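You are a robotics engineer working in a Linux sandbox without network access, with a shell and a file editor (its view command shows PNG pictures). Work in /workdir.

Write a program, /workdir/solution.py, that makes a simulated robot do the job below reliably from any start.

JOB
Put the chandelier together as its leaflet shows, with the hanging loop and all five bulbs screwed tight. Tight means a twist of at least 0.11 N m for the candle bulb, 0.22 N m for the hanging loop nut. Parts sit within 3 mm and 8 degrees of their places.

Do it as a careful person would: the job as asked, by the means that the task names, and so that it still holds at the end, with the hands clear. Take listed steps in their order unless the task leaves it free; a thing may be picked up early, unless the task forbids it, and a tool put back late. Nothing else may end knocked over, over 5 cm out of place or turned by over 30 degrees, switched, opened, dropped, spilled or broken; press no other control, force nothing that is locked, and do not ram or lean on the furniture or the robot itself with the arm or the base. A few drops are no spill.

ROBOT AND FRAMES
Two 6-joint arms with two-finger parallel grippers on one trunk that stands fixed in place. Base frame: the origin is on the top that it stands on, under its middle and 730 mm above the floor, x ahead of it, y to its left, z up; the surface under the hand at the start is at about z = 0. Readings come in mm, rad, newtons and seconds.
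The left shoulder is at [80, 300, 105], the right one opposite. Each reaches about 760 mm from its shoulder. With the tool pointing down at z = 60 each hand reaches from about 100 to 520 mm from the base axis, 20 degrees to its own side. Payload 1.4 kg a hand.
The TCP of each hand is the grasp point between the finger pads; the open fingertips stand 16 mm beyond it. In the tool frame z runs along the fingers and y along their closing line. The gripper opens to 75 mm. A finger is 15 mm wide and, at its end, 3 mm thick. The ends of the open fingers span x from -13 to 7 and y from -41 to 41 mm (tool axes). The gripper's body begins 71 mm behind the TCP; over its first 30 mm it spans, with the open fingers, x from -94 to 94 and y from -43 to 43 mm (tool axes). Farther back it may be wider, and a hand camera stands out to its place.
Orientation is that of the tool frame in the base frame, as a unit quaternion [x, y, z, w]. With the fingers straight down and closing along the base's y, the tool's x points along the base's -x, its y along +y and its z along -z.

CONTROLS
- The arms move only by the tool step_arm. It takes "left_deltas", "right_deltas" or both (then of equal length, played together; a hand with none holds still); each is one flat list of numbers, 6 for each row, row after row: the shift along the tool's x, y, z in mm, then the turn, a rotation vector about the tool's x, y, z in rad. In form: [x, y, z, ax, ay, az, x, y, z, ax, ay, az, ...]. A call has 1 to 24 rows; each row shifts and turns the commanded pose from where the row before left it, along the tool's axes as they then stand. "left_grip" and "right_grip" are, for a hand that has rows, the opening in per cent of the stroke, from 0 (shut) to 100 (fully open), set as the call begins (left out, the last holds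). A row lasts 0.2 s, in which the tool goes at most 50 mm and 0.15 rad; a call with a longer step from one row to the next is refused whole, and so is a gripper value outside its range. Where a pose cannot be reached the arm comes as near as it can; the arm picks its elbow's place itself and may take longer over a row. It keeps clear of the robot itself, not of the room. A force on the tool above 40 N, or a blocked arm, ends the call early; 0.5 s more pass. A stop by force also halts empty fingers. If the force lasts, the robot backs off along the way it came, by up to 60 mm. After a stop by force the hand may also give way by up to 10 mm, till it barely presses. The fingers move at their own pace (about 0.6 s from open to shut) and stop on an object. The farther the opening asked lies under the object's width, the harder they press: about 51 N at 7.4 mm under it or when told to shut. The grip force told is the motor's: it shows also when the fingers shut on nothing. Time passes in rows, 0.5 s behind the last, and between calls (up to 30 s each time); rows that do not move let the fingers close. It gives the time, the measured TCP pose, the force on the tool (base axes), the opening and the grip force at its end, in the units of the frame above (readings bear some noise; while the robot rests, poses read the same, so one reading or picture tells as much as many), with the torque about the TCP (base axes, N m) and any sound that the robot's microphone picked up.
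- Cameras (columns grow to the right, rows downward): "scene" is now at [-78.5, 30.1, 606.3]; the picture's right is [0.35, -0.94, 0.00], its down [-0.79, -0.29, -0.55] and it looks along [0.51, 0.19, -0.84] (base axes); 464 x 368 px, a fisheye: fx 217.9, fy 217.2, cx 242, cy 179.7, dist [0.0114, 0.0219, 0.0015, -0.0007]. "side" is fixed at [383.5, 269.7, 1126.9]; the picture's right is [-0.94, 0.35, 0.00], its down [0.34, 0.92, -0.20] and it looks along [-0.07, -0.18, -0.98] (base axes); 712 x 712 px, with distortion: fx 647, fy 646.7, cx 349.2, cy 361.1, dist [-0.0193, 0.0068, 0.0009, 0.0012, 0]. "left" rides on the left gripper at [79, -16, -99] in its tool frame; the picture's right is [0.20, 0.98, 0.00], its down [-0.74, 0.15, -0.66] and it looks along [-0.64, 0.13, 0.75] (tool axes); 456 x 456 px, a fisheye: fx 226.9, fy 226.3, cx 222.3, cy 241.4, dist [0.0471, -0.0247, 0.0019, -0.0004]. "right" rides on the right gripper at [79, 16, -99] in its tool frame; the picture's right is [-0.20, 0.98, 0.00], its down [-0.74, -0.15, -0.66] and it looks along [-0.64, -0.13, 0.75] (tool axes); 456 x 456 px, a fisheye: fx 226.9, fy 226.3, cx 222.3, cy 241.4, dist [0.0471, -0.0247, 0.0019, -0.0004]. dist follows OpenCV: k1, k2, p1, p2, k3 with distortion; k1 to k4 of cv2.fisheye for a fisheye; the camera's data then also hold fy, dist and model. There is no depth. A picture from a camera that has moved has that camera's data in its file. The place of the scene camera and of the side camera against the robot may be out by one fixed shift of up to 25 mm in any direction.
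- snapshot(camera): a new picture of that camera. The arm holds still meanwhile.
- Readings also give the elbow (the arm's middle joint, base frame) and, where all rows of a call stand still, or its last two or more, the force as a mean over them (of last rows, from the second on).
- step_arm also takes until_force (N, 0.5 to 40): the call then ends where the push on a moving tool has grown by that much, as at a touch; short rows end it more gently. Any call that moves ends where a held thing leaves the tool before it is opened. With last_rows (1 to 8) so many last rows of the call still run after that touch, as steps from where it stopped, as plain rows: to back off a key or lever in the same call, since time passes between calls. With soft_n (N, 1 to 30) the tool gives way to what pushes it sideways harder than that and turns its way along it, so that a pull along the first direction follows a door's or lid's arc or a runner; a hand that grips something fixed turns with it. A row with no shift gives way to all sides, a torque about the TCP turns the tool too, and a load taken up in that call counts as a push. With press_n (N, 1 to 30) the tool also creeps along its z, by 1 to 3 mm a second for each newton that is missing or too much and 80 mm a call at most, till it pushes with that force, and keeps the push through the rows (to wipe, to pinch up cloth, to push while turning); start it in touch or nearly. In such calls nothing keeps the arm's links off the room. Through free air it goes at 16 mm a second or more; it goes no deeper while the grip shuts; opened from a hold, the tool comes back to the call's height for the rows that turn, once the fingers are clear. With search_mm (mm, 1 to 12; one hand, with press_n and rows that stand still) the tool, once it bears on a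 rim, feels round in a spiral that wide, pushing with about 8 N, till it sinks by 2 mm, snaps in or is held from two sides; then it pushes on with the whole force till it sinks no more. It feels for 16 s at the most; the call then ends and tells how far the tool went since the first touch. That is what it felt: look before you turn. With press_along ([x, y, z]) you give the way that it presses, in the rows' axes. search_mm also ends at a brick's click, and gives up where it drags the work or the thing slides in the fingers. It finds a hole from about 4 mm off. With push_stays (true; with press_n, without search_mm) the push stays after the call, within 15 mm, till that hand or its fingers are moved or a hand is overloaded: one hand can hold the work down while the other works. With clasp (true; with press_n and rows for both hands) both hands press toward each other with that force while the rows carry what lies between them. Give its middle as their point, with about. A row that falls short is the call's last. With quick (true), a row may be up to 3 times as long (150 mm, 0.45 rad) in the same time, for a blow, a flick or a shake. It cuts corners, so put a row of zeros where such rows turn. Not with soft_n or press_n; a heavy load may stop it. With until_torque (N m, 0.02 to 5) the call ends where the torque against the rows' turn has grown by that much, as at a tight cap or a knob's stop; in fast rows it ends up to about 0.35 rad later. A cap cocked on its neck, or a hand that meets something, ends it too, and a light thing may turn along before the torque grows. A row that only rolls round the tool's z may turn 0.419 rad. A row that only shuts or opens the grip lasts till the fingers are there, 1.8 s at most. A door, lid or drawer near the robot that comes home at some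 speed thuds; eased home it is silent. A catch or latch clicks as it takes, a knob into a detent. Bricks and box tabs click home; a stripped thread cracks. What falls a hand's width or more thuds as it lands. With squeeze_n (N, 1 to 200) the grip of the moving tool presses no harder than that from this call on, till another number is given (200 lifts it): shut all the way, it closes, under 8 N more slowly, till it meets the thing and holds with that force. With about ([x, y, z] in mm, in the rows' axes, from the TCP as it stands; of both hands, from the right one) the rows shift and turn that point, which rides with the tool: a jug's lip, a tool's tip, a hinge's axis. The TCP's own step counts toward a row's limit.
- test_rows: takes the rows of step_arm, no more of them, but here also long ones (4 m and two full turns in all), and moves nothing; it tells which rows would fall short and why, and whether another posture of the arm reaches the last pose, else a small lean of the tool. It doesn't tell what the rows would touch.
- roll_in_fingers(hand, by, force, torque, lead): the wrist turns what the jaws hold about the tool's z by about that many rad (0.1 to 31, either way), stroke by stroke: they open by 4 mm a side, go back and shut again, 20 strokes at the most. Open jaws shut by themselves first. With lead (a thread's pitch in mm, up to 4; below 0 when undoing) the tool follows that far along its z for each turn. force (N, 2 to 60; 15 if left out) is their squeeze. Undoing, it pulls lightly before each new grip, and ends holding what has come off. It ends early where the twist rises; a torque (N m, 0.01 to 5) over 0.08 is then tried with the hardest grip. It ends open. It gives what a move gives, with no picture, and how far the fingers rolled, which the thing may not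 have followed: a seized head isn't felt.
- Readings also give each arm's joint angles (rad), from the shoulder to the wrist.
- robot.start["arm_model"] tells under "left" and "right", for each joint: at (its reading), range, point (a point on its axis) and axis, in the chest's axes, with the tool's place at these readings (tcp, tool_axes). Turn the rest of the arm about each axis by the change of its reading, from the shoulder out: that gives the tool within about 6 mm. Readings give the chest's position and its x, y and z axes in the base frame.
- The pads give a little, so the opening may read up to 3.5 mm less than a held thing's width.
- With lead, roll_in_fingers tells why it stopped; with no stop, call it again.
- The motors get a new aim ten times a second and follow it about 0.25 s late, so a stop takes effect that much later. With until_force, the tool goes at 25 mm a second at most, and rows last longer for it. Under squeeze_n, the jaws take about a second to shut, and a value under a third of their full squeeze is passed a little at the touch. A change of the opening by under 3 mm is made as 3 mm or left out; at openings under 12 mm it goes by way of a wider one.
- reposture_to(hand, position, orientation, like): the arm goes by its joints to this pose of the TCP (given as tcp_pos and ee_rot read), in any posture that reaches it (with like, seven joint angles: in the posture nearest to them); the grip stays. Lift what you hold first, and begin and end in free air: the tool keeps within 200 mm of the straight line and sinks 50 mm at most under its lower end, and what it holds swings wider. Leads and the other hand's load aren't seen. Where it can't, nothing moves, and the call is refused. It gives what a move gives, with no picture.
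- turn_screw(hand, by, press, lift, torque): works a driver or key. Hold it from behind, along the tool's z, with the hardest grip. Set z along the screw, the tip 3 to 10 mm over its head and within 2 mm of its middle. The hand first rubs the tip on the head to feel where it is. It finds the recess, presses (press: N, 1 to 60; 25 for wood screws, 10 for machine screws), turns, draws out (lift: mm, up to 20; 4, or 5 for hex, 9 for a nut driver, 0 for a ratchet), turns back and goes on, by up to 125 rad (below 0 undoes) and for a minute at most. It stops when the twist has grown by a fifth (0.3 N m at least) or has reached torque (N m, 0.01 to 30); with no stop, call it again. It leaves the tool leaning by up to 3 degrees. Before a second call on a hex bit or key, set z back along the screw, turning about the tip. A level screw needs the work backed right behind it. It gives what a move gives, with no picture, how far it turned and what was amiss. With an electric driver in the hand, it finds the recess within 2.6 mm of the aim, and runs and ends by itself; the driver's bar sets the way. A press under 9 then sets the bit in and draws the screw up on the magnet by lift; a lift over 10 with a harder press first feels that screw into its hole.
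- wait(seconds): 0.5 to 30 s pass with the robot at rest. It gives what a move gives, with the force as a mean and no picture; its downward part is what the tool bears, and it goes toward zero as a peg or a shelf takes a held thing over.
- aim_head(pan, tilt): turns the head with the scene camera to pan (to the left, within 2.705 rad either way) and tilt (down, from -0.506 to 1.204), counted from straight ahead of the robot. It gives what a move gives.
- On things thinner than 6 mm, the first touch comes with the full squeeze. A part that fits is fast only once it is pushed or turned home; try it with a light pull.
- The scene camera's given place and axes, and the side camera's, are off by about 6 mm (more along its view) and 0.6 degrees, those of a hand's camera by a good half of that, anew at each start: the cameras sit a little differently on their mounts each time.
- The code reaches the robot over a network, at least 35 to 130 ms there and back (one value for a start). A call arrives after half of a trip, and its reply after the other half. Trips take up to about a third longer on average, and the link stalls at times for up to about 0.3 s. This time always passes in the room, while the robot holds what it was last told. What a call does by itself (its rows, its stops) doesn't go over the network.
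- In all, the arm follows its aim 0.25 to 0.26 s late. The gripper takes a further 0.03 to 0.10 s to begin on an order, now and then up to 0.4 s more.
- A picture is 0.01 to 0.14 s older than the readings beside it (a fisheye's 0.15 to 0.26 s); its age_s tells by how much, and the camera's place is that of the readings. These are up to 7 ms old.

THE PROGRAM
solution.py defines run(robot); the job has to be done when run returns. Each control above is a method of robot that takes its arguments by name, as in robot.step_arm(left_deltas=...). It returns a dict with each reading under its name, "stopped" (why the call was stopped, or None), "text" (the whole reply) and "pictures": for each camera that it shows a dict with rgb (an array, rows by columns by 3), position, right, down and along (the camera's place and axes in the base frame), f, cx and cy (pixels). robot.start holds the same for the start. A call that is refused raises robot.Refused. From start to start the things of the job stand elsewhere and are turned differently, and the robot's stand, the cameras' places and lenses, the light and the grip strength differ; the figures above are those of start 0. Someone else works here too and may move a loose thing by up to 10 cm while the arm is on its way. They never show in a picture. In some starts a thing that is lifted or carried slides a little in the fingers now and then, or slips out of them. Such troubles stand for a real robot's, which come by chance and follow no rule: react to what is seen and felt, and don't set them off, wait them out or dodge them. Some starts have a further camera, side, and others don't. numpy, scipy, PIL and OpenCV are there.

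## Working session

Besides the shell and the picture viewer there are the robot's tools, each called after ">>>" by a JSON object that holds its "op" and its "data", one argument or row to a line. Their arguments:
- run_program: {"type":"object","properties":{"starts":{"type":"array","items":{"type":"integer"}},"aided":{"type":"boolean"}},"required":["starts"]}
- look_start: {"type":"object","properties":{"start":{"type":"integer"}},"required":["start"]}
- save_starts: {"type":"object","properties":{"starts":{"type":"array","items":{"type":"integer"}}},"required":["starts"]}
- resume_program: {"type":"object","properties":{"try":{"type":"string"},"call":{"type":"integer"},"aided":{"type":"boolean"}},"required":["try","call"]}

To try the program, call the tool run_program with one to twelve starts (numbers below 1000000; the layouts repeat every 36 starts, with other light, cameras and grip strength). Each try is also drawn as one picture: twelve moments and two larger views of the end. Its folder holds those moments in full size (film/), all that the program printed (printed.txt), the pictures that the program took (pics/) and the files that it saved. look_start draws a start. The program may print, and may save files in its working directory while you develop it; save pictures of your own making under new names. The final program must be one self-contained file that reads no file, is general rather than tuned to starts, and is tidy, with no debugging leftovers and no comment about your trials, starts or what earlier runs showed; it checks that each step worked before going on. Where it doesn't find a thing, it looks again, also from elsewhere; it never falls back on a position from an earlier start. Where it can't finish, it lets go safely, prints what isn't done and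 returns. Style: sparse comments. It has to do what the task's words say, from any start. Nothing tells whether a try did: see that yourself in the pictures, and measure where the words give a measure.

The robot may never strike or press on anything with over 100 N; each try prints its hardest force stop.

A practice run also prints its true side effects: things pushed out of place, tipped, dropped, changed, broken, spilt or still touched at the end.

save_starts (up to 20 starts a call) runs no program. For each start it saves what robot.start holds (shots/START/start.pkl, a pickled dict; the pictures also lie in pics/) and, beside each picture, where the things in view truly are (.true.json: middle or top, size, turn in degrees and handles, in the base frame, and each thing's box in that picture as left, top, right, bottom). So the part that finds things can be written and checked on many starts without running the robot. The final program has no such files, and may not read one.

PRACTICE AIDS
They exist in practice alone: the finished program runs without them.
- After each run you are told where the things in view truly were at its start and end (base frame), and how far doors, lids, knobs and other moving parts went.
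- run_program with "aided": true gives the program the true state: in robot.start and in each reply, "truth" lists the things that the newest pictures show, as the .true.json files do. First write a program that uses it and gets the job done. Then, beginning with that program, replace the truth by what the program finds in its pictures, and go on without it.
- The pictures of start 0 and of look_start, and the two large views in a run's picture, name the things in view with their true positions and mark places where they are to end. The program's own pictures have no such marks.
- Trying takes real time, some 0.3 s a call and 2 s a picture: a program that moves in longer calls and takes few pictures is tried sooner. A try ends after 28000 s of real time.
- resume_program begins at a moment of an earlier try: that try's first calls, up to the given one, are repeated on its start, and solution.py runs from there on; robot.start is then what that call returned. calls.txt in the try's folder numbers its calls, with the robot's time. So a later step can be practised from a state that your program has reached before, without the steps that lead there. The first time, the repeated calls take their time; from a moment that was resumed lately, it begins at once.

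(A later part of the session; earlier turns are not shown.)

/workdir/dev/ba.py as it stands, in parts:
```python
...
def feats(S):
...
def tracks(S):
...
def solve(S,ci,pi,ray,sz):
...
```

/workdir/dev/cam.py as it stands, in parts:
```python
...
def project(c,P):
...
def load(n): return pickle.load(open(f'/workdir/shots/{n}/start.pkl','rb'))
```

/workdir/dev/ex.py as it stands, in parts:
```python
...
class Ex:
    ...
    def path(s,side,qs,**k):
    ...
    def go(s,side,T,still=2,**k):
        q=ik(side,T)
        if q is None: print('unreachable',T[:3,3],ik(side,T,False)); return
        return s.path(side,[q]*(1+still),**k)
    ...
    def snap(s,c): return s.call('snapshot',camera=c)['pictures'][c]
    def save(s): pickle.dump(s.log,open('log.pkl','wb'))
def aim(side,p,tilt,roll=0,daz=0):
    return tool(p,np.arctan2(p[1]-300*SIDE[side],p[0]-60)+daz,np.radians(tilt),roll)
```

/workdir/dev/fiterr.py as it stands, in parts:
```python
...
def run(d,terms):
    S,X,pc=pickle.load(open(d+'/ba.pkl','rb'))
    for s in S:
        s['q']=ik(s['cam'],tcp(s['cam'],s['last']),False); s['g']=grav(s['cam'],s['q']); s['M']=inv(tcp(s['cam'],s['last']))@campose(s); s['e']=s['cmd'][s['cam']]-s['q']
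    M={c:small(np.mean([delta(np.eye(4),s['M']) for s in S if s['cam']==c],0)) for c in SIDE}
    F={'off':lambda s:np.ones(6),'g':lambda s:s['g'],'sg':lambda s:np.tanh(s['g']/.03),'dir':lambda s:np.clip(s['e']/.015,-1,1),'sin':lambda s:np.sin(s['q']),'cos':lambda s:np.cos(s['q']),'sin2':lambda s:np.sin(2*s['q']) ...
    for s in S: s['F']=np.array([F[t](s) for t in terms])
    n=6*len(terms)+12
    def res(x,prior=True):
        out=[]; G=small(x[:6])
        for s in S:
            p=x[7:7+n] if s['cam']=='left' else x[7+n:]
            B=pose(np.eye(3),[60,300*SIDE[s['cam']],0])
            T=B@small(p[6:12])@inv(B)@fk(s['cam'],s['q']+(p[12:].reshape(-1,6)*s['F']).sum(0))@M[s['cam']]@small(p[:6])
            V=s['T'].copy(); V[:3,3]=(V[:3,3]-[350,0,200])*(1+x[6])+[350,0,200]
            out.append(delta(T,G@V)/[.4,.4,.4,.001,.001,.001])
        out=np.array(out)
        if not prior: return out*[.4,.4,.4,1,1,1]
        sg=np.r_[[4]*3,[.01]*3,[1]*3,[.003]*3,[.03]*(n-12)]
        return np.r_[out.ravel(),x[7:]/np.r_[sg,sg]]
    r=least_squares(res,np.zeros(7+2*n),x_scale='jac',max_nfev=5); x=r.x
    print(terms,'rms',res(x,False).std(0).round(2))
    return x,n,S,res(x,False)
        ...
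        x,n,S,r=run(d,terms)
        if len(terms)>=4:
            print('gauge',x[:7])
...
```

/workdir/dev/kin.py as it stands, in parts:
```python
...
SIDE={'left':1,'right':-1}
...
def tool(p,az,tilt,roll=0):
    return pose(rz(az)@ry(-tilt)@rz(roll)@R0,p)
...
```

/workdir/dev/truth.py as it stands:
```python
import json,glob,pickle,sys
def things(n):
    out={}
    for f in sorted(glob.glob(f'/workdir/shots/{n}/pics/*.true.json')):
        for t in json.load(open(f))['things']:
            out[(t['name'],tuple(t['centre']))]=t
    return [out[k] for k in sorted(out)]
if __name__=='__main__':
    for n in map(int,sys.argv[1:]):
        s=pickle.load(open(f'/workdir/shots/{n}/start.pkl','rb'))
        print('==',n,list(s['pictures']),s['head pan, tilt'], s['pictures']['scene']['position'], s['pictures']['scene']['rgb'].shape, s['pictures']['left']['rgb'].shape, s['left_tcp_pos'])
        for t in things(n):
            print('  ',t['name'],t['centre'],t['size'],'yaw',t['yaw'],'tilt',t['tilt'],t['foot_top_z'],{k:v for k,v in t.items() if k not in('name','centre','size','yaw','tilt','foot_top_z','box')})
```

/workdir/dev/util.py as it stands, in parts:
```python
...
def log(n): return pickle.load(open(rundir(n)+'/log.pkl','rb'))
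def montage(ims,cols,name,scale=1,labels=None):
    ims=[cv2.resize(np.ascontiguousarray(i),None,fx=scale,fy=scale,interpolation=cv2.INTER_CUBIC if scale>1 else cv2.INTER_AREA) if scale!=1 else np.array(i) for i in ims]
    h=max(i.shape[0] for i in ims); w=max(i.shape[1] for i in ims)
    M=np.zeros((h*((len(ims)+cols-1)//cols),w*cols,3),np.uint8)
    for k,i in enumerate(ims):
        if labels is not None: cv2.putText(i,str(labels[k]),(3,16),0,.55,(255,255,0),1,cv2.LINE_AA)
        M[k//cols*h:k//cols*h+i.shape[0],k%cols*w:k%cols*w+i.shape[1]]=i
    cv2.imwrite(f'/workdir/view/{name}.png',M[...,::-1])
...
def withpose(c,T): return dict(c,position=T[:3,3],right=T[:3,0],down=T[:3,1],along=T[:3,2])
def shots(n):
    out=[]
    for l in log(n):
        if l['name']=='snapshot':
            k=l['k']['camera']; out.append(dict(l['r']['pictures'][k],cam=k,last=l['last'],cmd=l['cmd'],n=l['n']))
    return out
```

```bash
cd /workdir; python3 - <<'E'
s=open('dev/fiterr.py').read()
s=s.replace("r=least_squares(res,np.zeros(7+2*n),x_scale='jac',max_nfev=5); x=r.x","""x=np.zeros(7+2*n); r=res(x); J=np.stack([(res(d*1e-5)-r)/1e-5 for d in np.eye(len(x))],1)
    for _ in range(5): x-=np.linalg.lstsq(J,res(x),rcond=None)[0]""").replace("if len(terms)>=4","if len(terms)==4")
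open('dev/fiterr.py','w').write(s)
E
python3 dev/fiterr.py runs/006_start0 runs/006_start36
```

```text
['off'] rms [0.62 0.65 0.69 3.22 3.62 2.97]
['off', 'g'] rms [0.56 0.59 0.61 2.43 3.27 1.96]
['off', 'g', 'dir'] rms [0.51 0.55 0.58 1.67 2.45 1.61]
['off', 'g', 'sg', 'dir'] rms [0.5  0.56 0.57 1.58 2.4  1.58]
gauge [-2.749 -0.175  1.28  -0.003  0.013  0.01  -0.004]
 cam [ 1.6 -2.3  1.6] [-3.227  7.249  0.232] base [ 0.   3.2 -1.4] [ 4.506 -7.129  0.124]
   off [ 12.4  10.7 -14.3  14.7 -12.4  30.3]
   g [ 0.   0.8  3.8  1.6  6.4 33.1]
   sg [  0.    0.9 -14.3  14.6   1.6  -1.4]
   dir [-4.8 -1.3 -0.7 -1.6 -2.3 -2.1]
 cam [4.1 1.8 1.6] [-0.561 -2.134 -2.508] base [-0.  -3.2  1.4] [3.221 7.129 0.018]
   off [  1.8  -7.3   5.9  -9.   34.5 -22.7]
   g [  0.    0.8   0.1   7.7  14.7 -23.2]
   sg [ 0.   1.6  5.9 -8.6 -0.6  1.9]
   dir [-2.   0.5 -0.2 -0.9 -1.2 -1.9]
['off', 'g', 'sg', 'dir', 'sin', 'cos'] rms [0.49 0.52 0.55 1.47 2.33 1.48]
['off'] rms [0.57 0.69 0.93 4.14 4.19 3.14]
['off', 'g'] rms [0.52 0.64 0.85 3.36 3.82 2.19]
['off', 'g', 'dir'] rms [0.46 0.61 0.79 2.72 2.52 1.5 ]
['off', 'g', 'sg', 'dir'] rms [0.45 0.59 0.81 2.29 2.31 1.62]
gauge [ 1.748 -0.046  0.229  0.002  0.007  0.011 -0.002]
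 cam [0.8 1.8 4.6] [-2.961  8.425  1.791] base [ 0.   3.3 -1.6] [ 5.01  -7.026  0.128]
   off [ 12.8   9.5 -10.2  13.8 -12.4  29.8]
   g [-0.   0.8  3.   1.5 16.8 22.6]
   sg [  0.    1.5 -10.2  13.8  -0.8  -0.5]
   dir [-5.  -1.3 -0.5 -1.5 -1.9 -1.9]
 cam [1.4 2.1 5.1] [-9.472  4.226  7.155] base [-0.  -3.3  1.6] [3.596 7.026 0.006]
   off [  0.6  -9.   10.1 -10.7  35.8 -30.8]
   g [-0.   1.  -1.   8.3 13.  18.7]
   sg [ -0.    4.5  10.1 -10.9   0.9   0.5]
   dir [-4.2 -0.5 -1.1 -1.7 -2.2 -2.2]
['off', 'g', 'sg', 'dir', 'sin', 'cos'] rms [0.46 0.56 0.79 2.13 2.11 1.45]
```

```bash
cd /workdir; cat >> dev/util.py <<'E'
def look(c,p,half=50,n=300,up=(0,0,1)):
    "pinhole view centred on p, spanning +-half mm at p"
    p=np.asarray(p,float); z=p-c['position']; z=z/np.linalg.norm(z); x=np.cross(z,up); x/=np.linalg.norm(x); y=np.cross(z,x)
    g=np.linspace(-half,half,n); uv=project(c,p+g[None,:,None]*x+g[:,None,None]*y).astype(np.float32)
    return cv2.remap(np.ascontiguousarray(c['rgb']),uv[...,0],uv[...,1],cv2.INTER_CUBIC)
def bright(im,g=.6): return (255*(im/255.)**g).astype(np.uint8)
E
python3 - <<'E'
import sys; sys.path.insert(0,'dev')
from util import *
S,X,pc=pickle.load(open('runs/006_start0/ba.pkl','rb'))
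C=[withpose(s,s['T']) for s in S]
ims=[];lab=[]
for name,p,h in [('foot',[164,-73,8],40),('vase',[376,-356,25],40),('ball',[523,-361,17],40),('neck',[233,-347,8],30),('loop',[165,-190,12],45),('bulb',[405,-85,29],55),('cup',[400,380,27],40),('sleeve',[310,383,40],45),('holder',[485,-215,25],50),('hub',[385,90,60],80),('socket',[423,206,140],60),('stem',[385,90,200],40)]:
    sc=[]
    for c in C:
        uv=project(c,p); d=np.array(p)-c['position']; L=np.linalg.norm(d)
        ok=40<uv[0]<416 and 25<uv[1]<215 and np.hypot(uv[0]-222,uv[1]-241)<235
        sc.append((L if ok else 1e9,-d[2]/L))
    sc=np.array(sc)
    for k in (0,2):
        i=np.argmin(sc[:,0]*(1+k*sc[:,1]**2)); ims.append(bright(look(C[i],p,h))); lab.append(f'{name} {sc[i,0]:.0f} {np.degrees(np.arcsin(sc[i,1])):.0f}')
montage(ims,6,'a',labels=lab)
E
```

```text
(no output)
```

View /workdir/view/a.png

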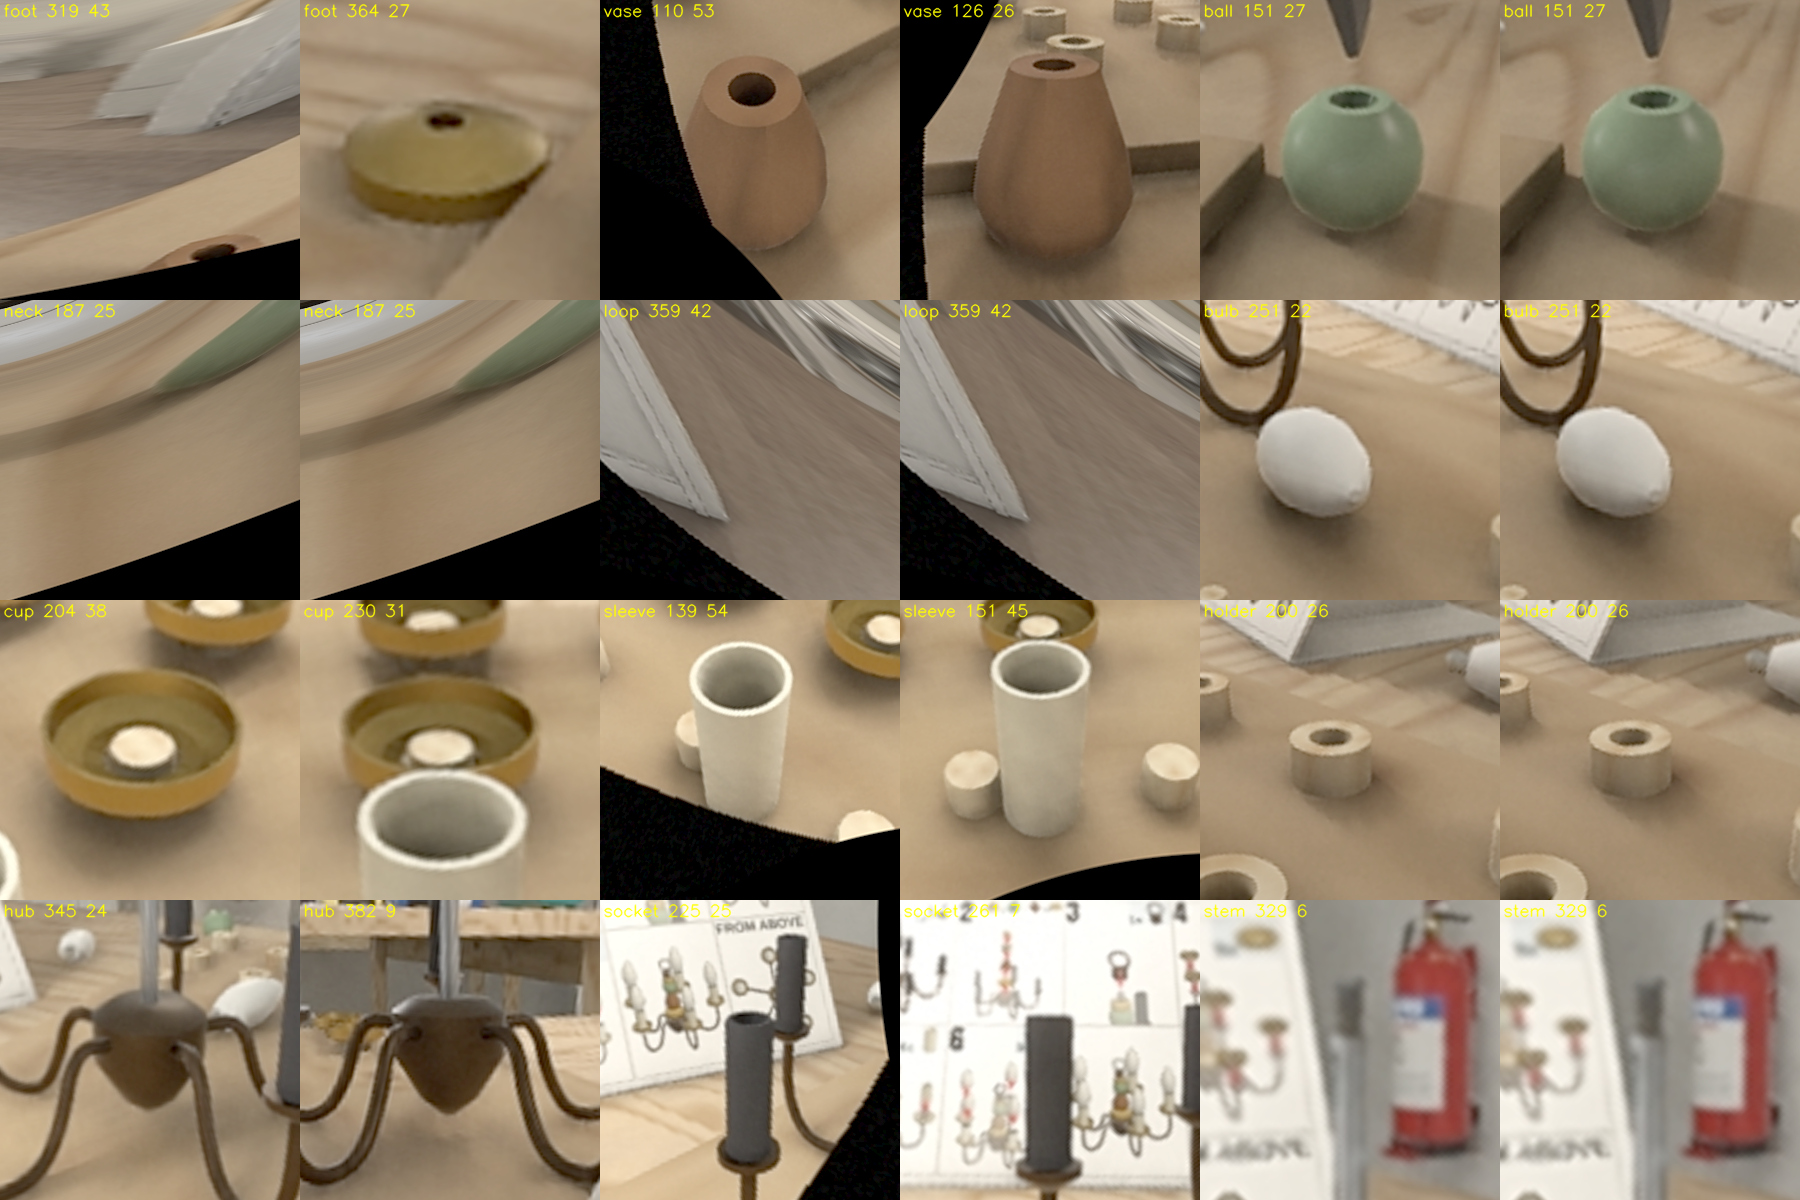

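```bash
cd /workdir
cat > solution.py <<'E'
import sys; sys.path.insert(0,'/workdir/dev')
from ex import *
def run(robot):
    e=Ex(robot)
    def see(side,p,t,ro=0,da=0,az=None):
        T=aim(side,p,t,ro,da) if az is None else tool(p,np.radians(az),np.radians(t),ro)
        if e.go(side,T,still=3): e.snap(side)
    try:
        for side in SIDE:
            e.go(side,aim(side,[300,400*SIDE[side],300],40))
        L,R='left','right'
        see(L,[330,260,290],45); see(L,[380,130,270],50); see(L,[370,130,240],55); see(L,[375,170,220],55)
        see(L,[410,215,190],55); see(L,[410,230,170],55); see(L,[395,255,150],50); see(L,[400,270,110],45,az=0)
        see(L,[420,280,90],35,az=0); see(L,[400,380,80],25,az=0); see(L,[400,380,70],35,az=0); see(L,[440,380,80],0,az=0)
        see(L,[370,330,200],30); see(L,[300,400,300],40)
        see(R,[330,-200,290],45); see(R,[370,50,270],55); see(R,[380,60,245],60); see(R,[330,0,220],55); see(R,[280,-10,190],55); see(R,[300,-30,170],55)
        see(R,[345,-5,150],55,az=72); see(R,[345,-5,120],50,az=72); see(R,[360,-60,150],40,az=54); see(R,[405,-60,190],50); see(R,[405,-60,150],50)
        see(R,[410,-90,80],20,az=0); see(R,[440,-90,80],0,az=0); see(R,[280,-80,100],10,az=0)
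        see(R,[200,-80,70],0,az=0);see(R,[180,-80,60],15,az=90); see(R,[200,-160,90],0,az=0); see(R,[200,-190,75],0,az=0); see(R,[190,-170,70],10,az=60); see(R,[200,-200,80],0,az=100)
        see(R,[240,-240,110],0,az=0);see(R,[270,-345,70],0,az=0); see(R,[250,-345,60],20,az=0);see(R,[250,-345,60],30,az=60); see(R,[320,-350,100],0,az=0); see(R,[400,-356,90],20,az=0)
        see(R,[490,-220,80],20,az=0); see(R,[420,-230,90],0,az=0); see(R,[380,-200,120],0,az=0)
        for g in (100,70,46,30,10,0):
            e.path(R,[e.q[R]]*6,right_grip=g); e.snap(R)
        e.path(R,[e.q[R]]*4,right_grip=100)
        see(R,[280,-250,330],50)
        # the hands look at each other
        see(R,[230,-90,380],70,az=90)
        for p,t,az,ro in [([330,20,400],70,0,0),([330,20,400],50,-20,0),([330,20,400],80,-40,0),([280,20,400],80,-90,0),([330,20,400],80,0,1.57),([330,20,400],80,0,-1.57),([300,20,330],40,0,0),([330,60,400],80,30,0)]:
            see(L,p,t,ro,az=az); e.snap(R)
        e.snap('side'); e.snap('scene')
    finally: e.save()
E
```

```text
(no output)
```

>>> {"op": "run_program", "data": {
  "starts": [0]
}}

```text
start 0: the program ran to its end; ended at 136 s after 128 calls; force stops 0; side effects: none; picture: runs/007_start0/film.png
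truly, at the start (base frame, mm): chandelier frame middle [397.0, 90.0, 115.0], turned -90.0 degrees; brass drip cup middle [485.0, 465.0, 27.0], turned -90.0 degrees; candle sleeve middle [201.0, 173.0, 40.0], turned 144.0 degrees; brass drip cup middle [485.0, 380.0, 27.0], turned -90.0 degrees; candle sleeve middle [227.0, 80.0, 40.0], turned -51.0 degrees; brass drip cup middle [485.0, 295.0, 27.0], turned -90.0 degrees; candle sleeve middle [196.0, 335.0, 40.0], turned 12.0 degrees; brass drip cup middle [400.0, 465.0, 27.0], turned -90.0 degrees; candle sleeve middle [310.0, 383.0, 40.0], turned -50.0 degrees; brass drip cup middle [400.0, 380.0, 27.0], turned -90.0 degrees; candle sleeve middle [274.0, 260.0, 40.0], turned -63.0 degrees; brass column foot middle [164.0, -73.0, 8.0], turned -172.0 degrees; wooden column vase middle [376.0, -356.0, 25.0], turned 25.0 degrees; green column ball middle [523.0, -361.0, 17.0], turned 171.0 degrees; brass column neck middle [233.0, -347.0, 8.0], turned 150.0 degrees; candle bulb middle [162.0, -235.0, 17.0], turned 127.0 degrees
truly, at the end (base frame, mm): chandelier frame middle [413.0, 56.0, 115.0], turned -58.0 degrees; brass drip cup middle [485.0, 465.0, 27.0], turned -90.0 degrees; candle sleeve middle [201.0, 173.0, 40.0], turned 144.0 degrees; brass drip cup middle [485.0, 380.0, 27.0], turned -90.0 degrees; candle sleeve middle [227.0, 80.0, 40.0], turned -51.0 degrees; brass drip cup middle [485.0, 295.0, 27.0], turned -90.0 degrees; candle sleeve middle [196.0, 335.0, 40.0], turned 13.0 degrees; brass drip cup middle [400.0, 465.0, 27.0], turned -90.0 degrees; candle sleeve middle [310.0, 383.0, 40.0], turned -50.0 degrees; brass drip cup middle [400.0, 380.0, 27.0], turned -90.0 degrees; candle sleeve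 middle [274.0, 260.0, 40.0], turned -63.0 degrees; brass column foot middle [164.0, -73.0, 8.0], turned -172.0 degrees; wooden column vase middle [376.0, -356.0, 25.0], turned 25.0 degrees; green column ball middle [523.0, -361.0, 17.0], turned 171.0 degrees; brass column neck middle [233.0, -347.0, 8.0], turned 150.0 degrees; candle bulb middle [162.0, -235.0, 17.0], turned 127.0 degrees
unreachable [330.  20. 400.] None
unreachable [300.  20. 330.] None
unreachable [330.  60. 400.] None
```

```bash
cd /workdir; python3 - <<'E'
import sys; sys.path.insert(0,'dev')
from util import *
S=shots(7)
ims=[bright(s['rgb'][::-1,::-1][170:],.75) for s in S]
montage(ims[:24],4,'a',labels=range(24))
montage(ims[25:49],4,'b',labels=range(25,49))
montage([bright(s['rgb'],.6) for s in S[49:64]],4,'c',labels=range(49,64))
print(len(S))
E
```

```text
66
```

View /workdir/view/a.png

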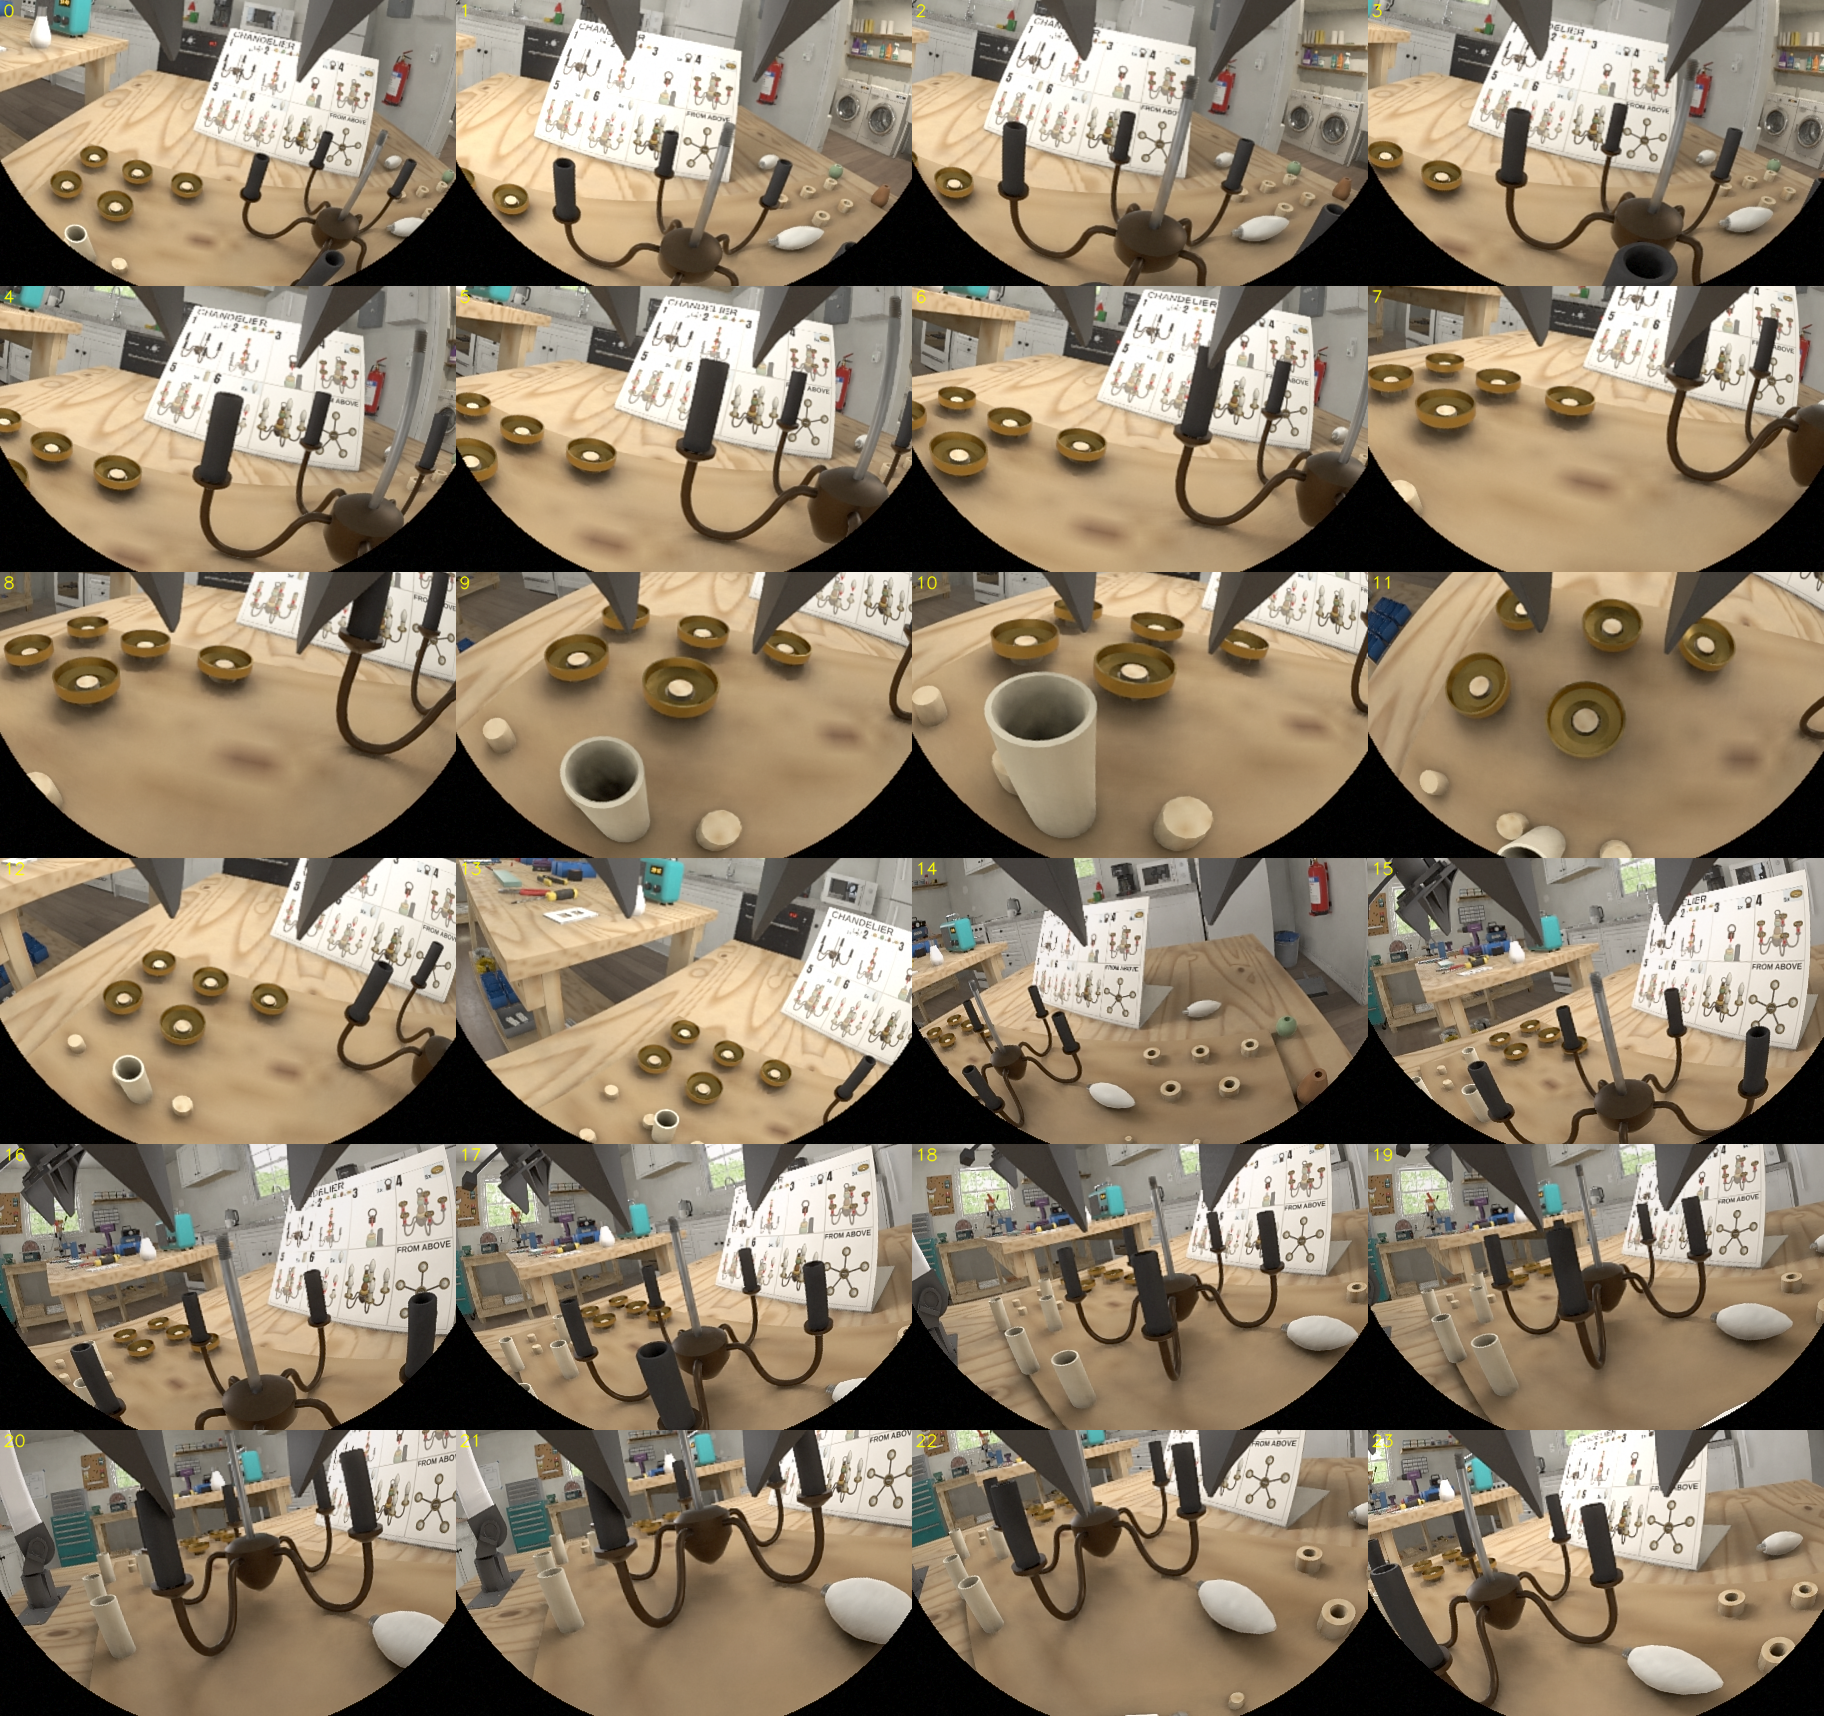

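View /workdir/view/b.png

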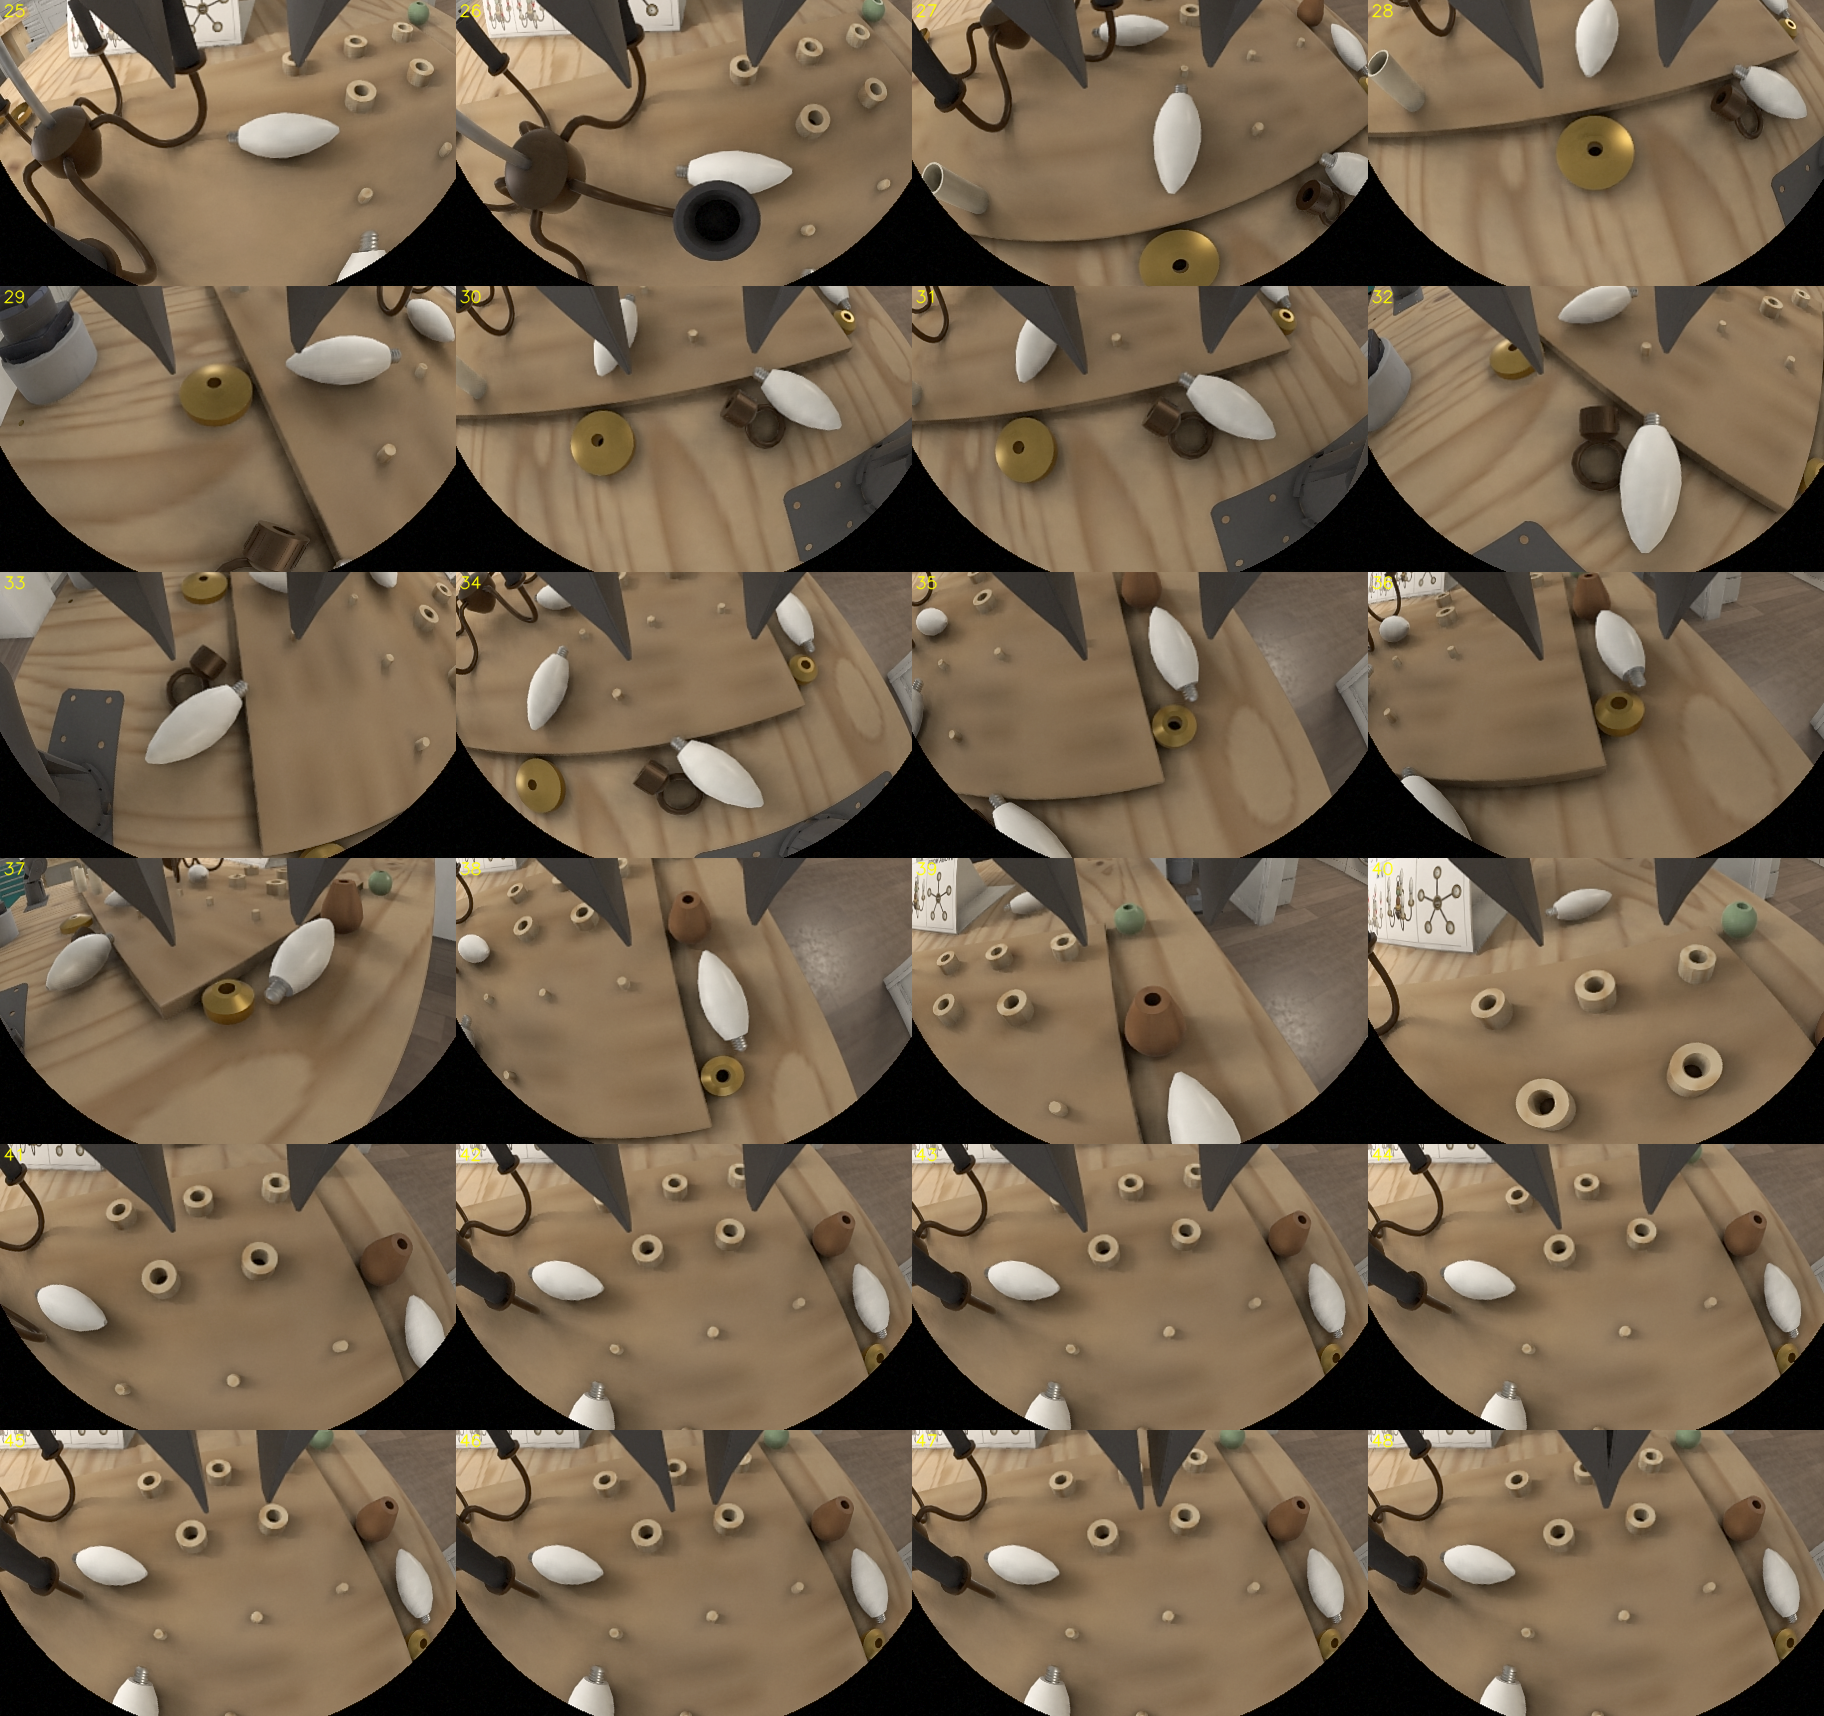

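View /workdir/view/c.png

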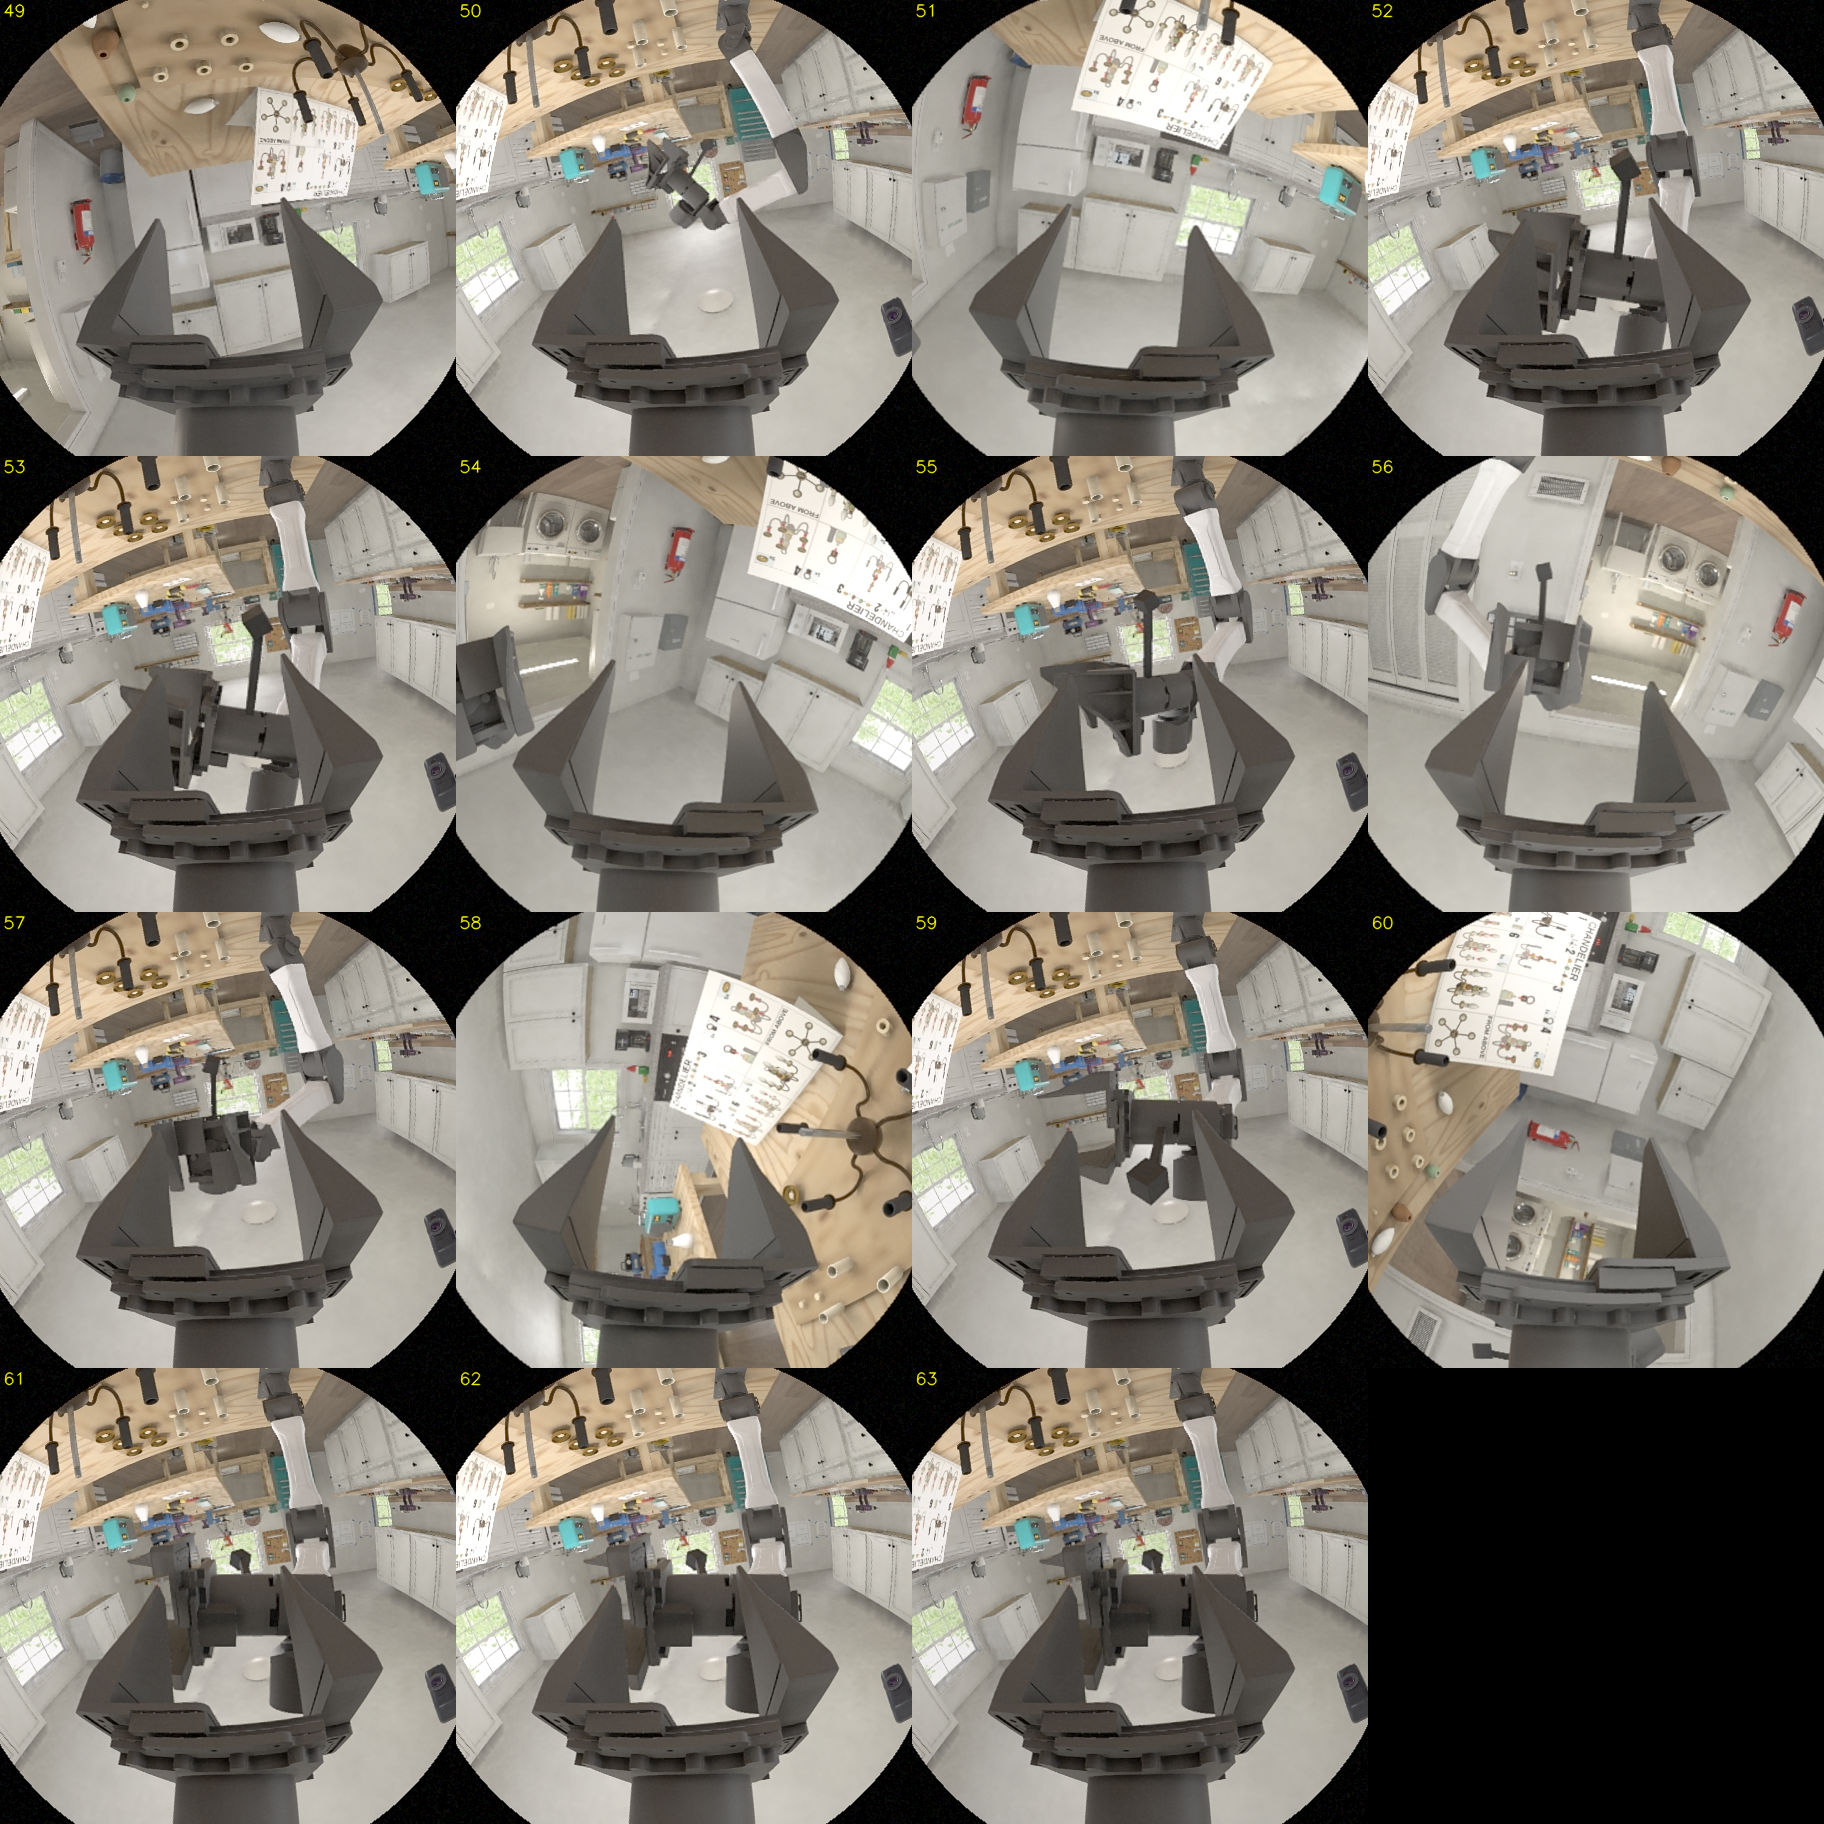

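```bash
cd /workdir
python3 - <<'E'
import sys; sys.path.insert(0,'dev')
from ba import *
S=[s for s in shots(6) if s['cam'] in SIDE]; S=[]
for d in ('runs/007_start0','runs/006_start0'):
    for l in pickle.load(open(d+'/log.pkl','rb')):
        if l['name']=='snapshot' and l['k']['camera'] in SIDE:
            k=l['k']['camera']; S.append(dict(l['r']['pictures'][k],cam=k,last=l['last'],cmd=l['cmd'],n=l['n']))
feats(S); T,X,cnt,pc=solve(S,*tracks(S))
for s,t,c in zip(S,T,cnt):
    s['T']=t; s['cnt']=c
    for k in ('d','uv','ray','sz'): s.pop(k)
pickle.dump((S,X,pc),open('runs/007_start0/ba.pkl','wb'))
print(cnt[:64].astype(int))
E
```

```text
obs 63036 pts 5423 median px 0.29361510687673076 inl 0.8593819404784567
[479 447 458 450 482 421 481 356 271 264 225 198 439 413 431 440 414 348 275 264 251 211 248 318 272 134 131  72  74   4 136 133 101  21 195 191 192  79 238 354 263 260
 365 342 363 371 351 344 343 420 473 445 642 641 355 635 128 648 374 636 388 574 567 578]
```

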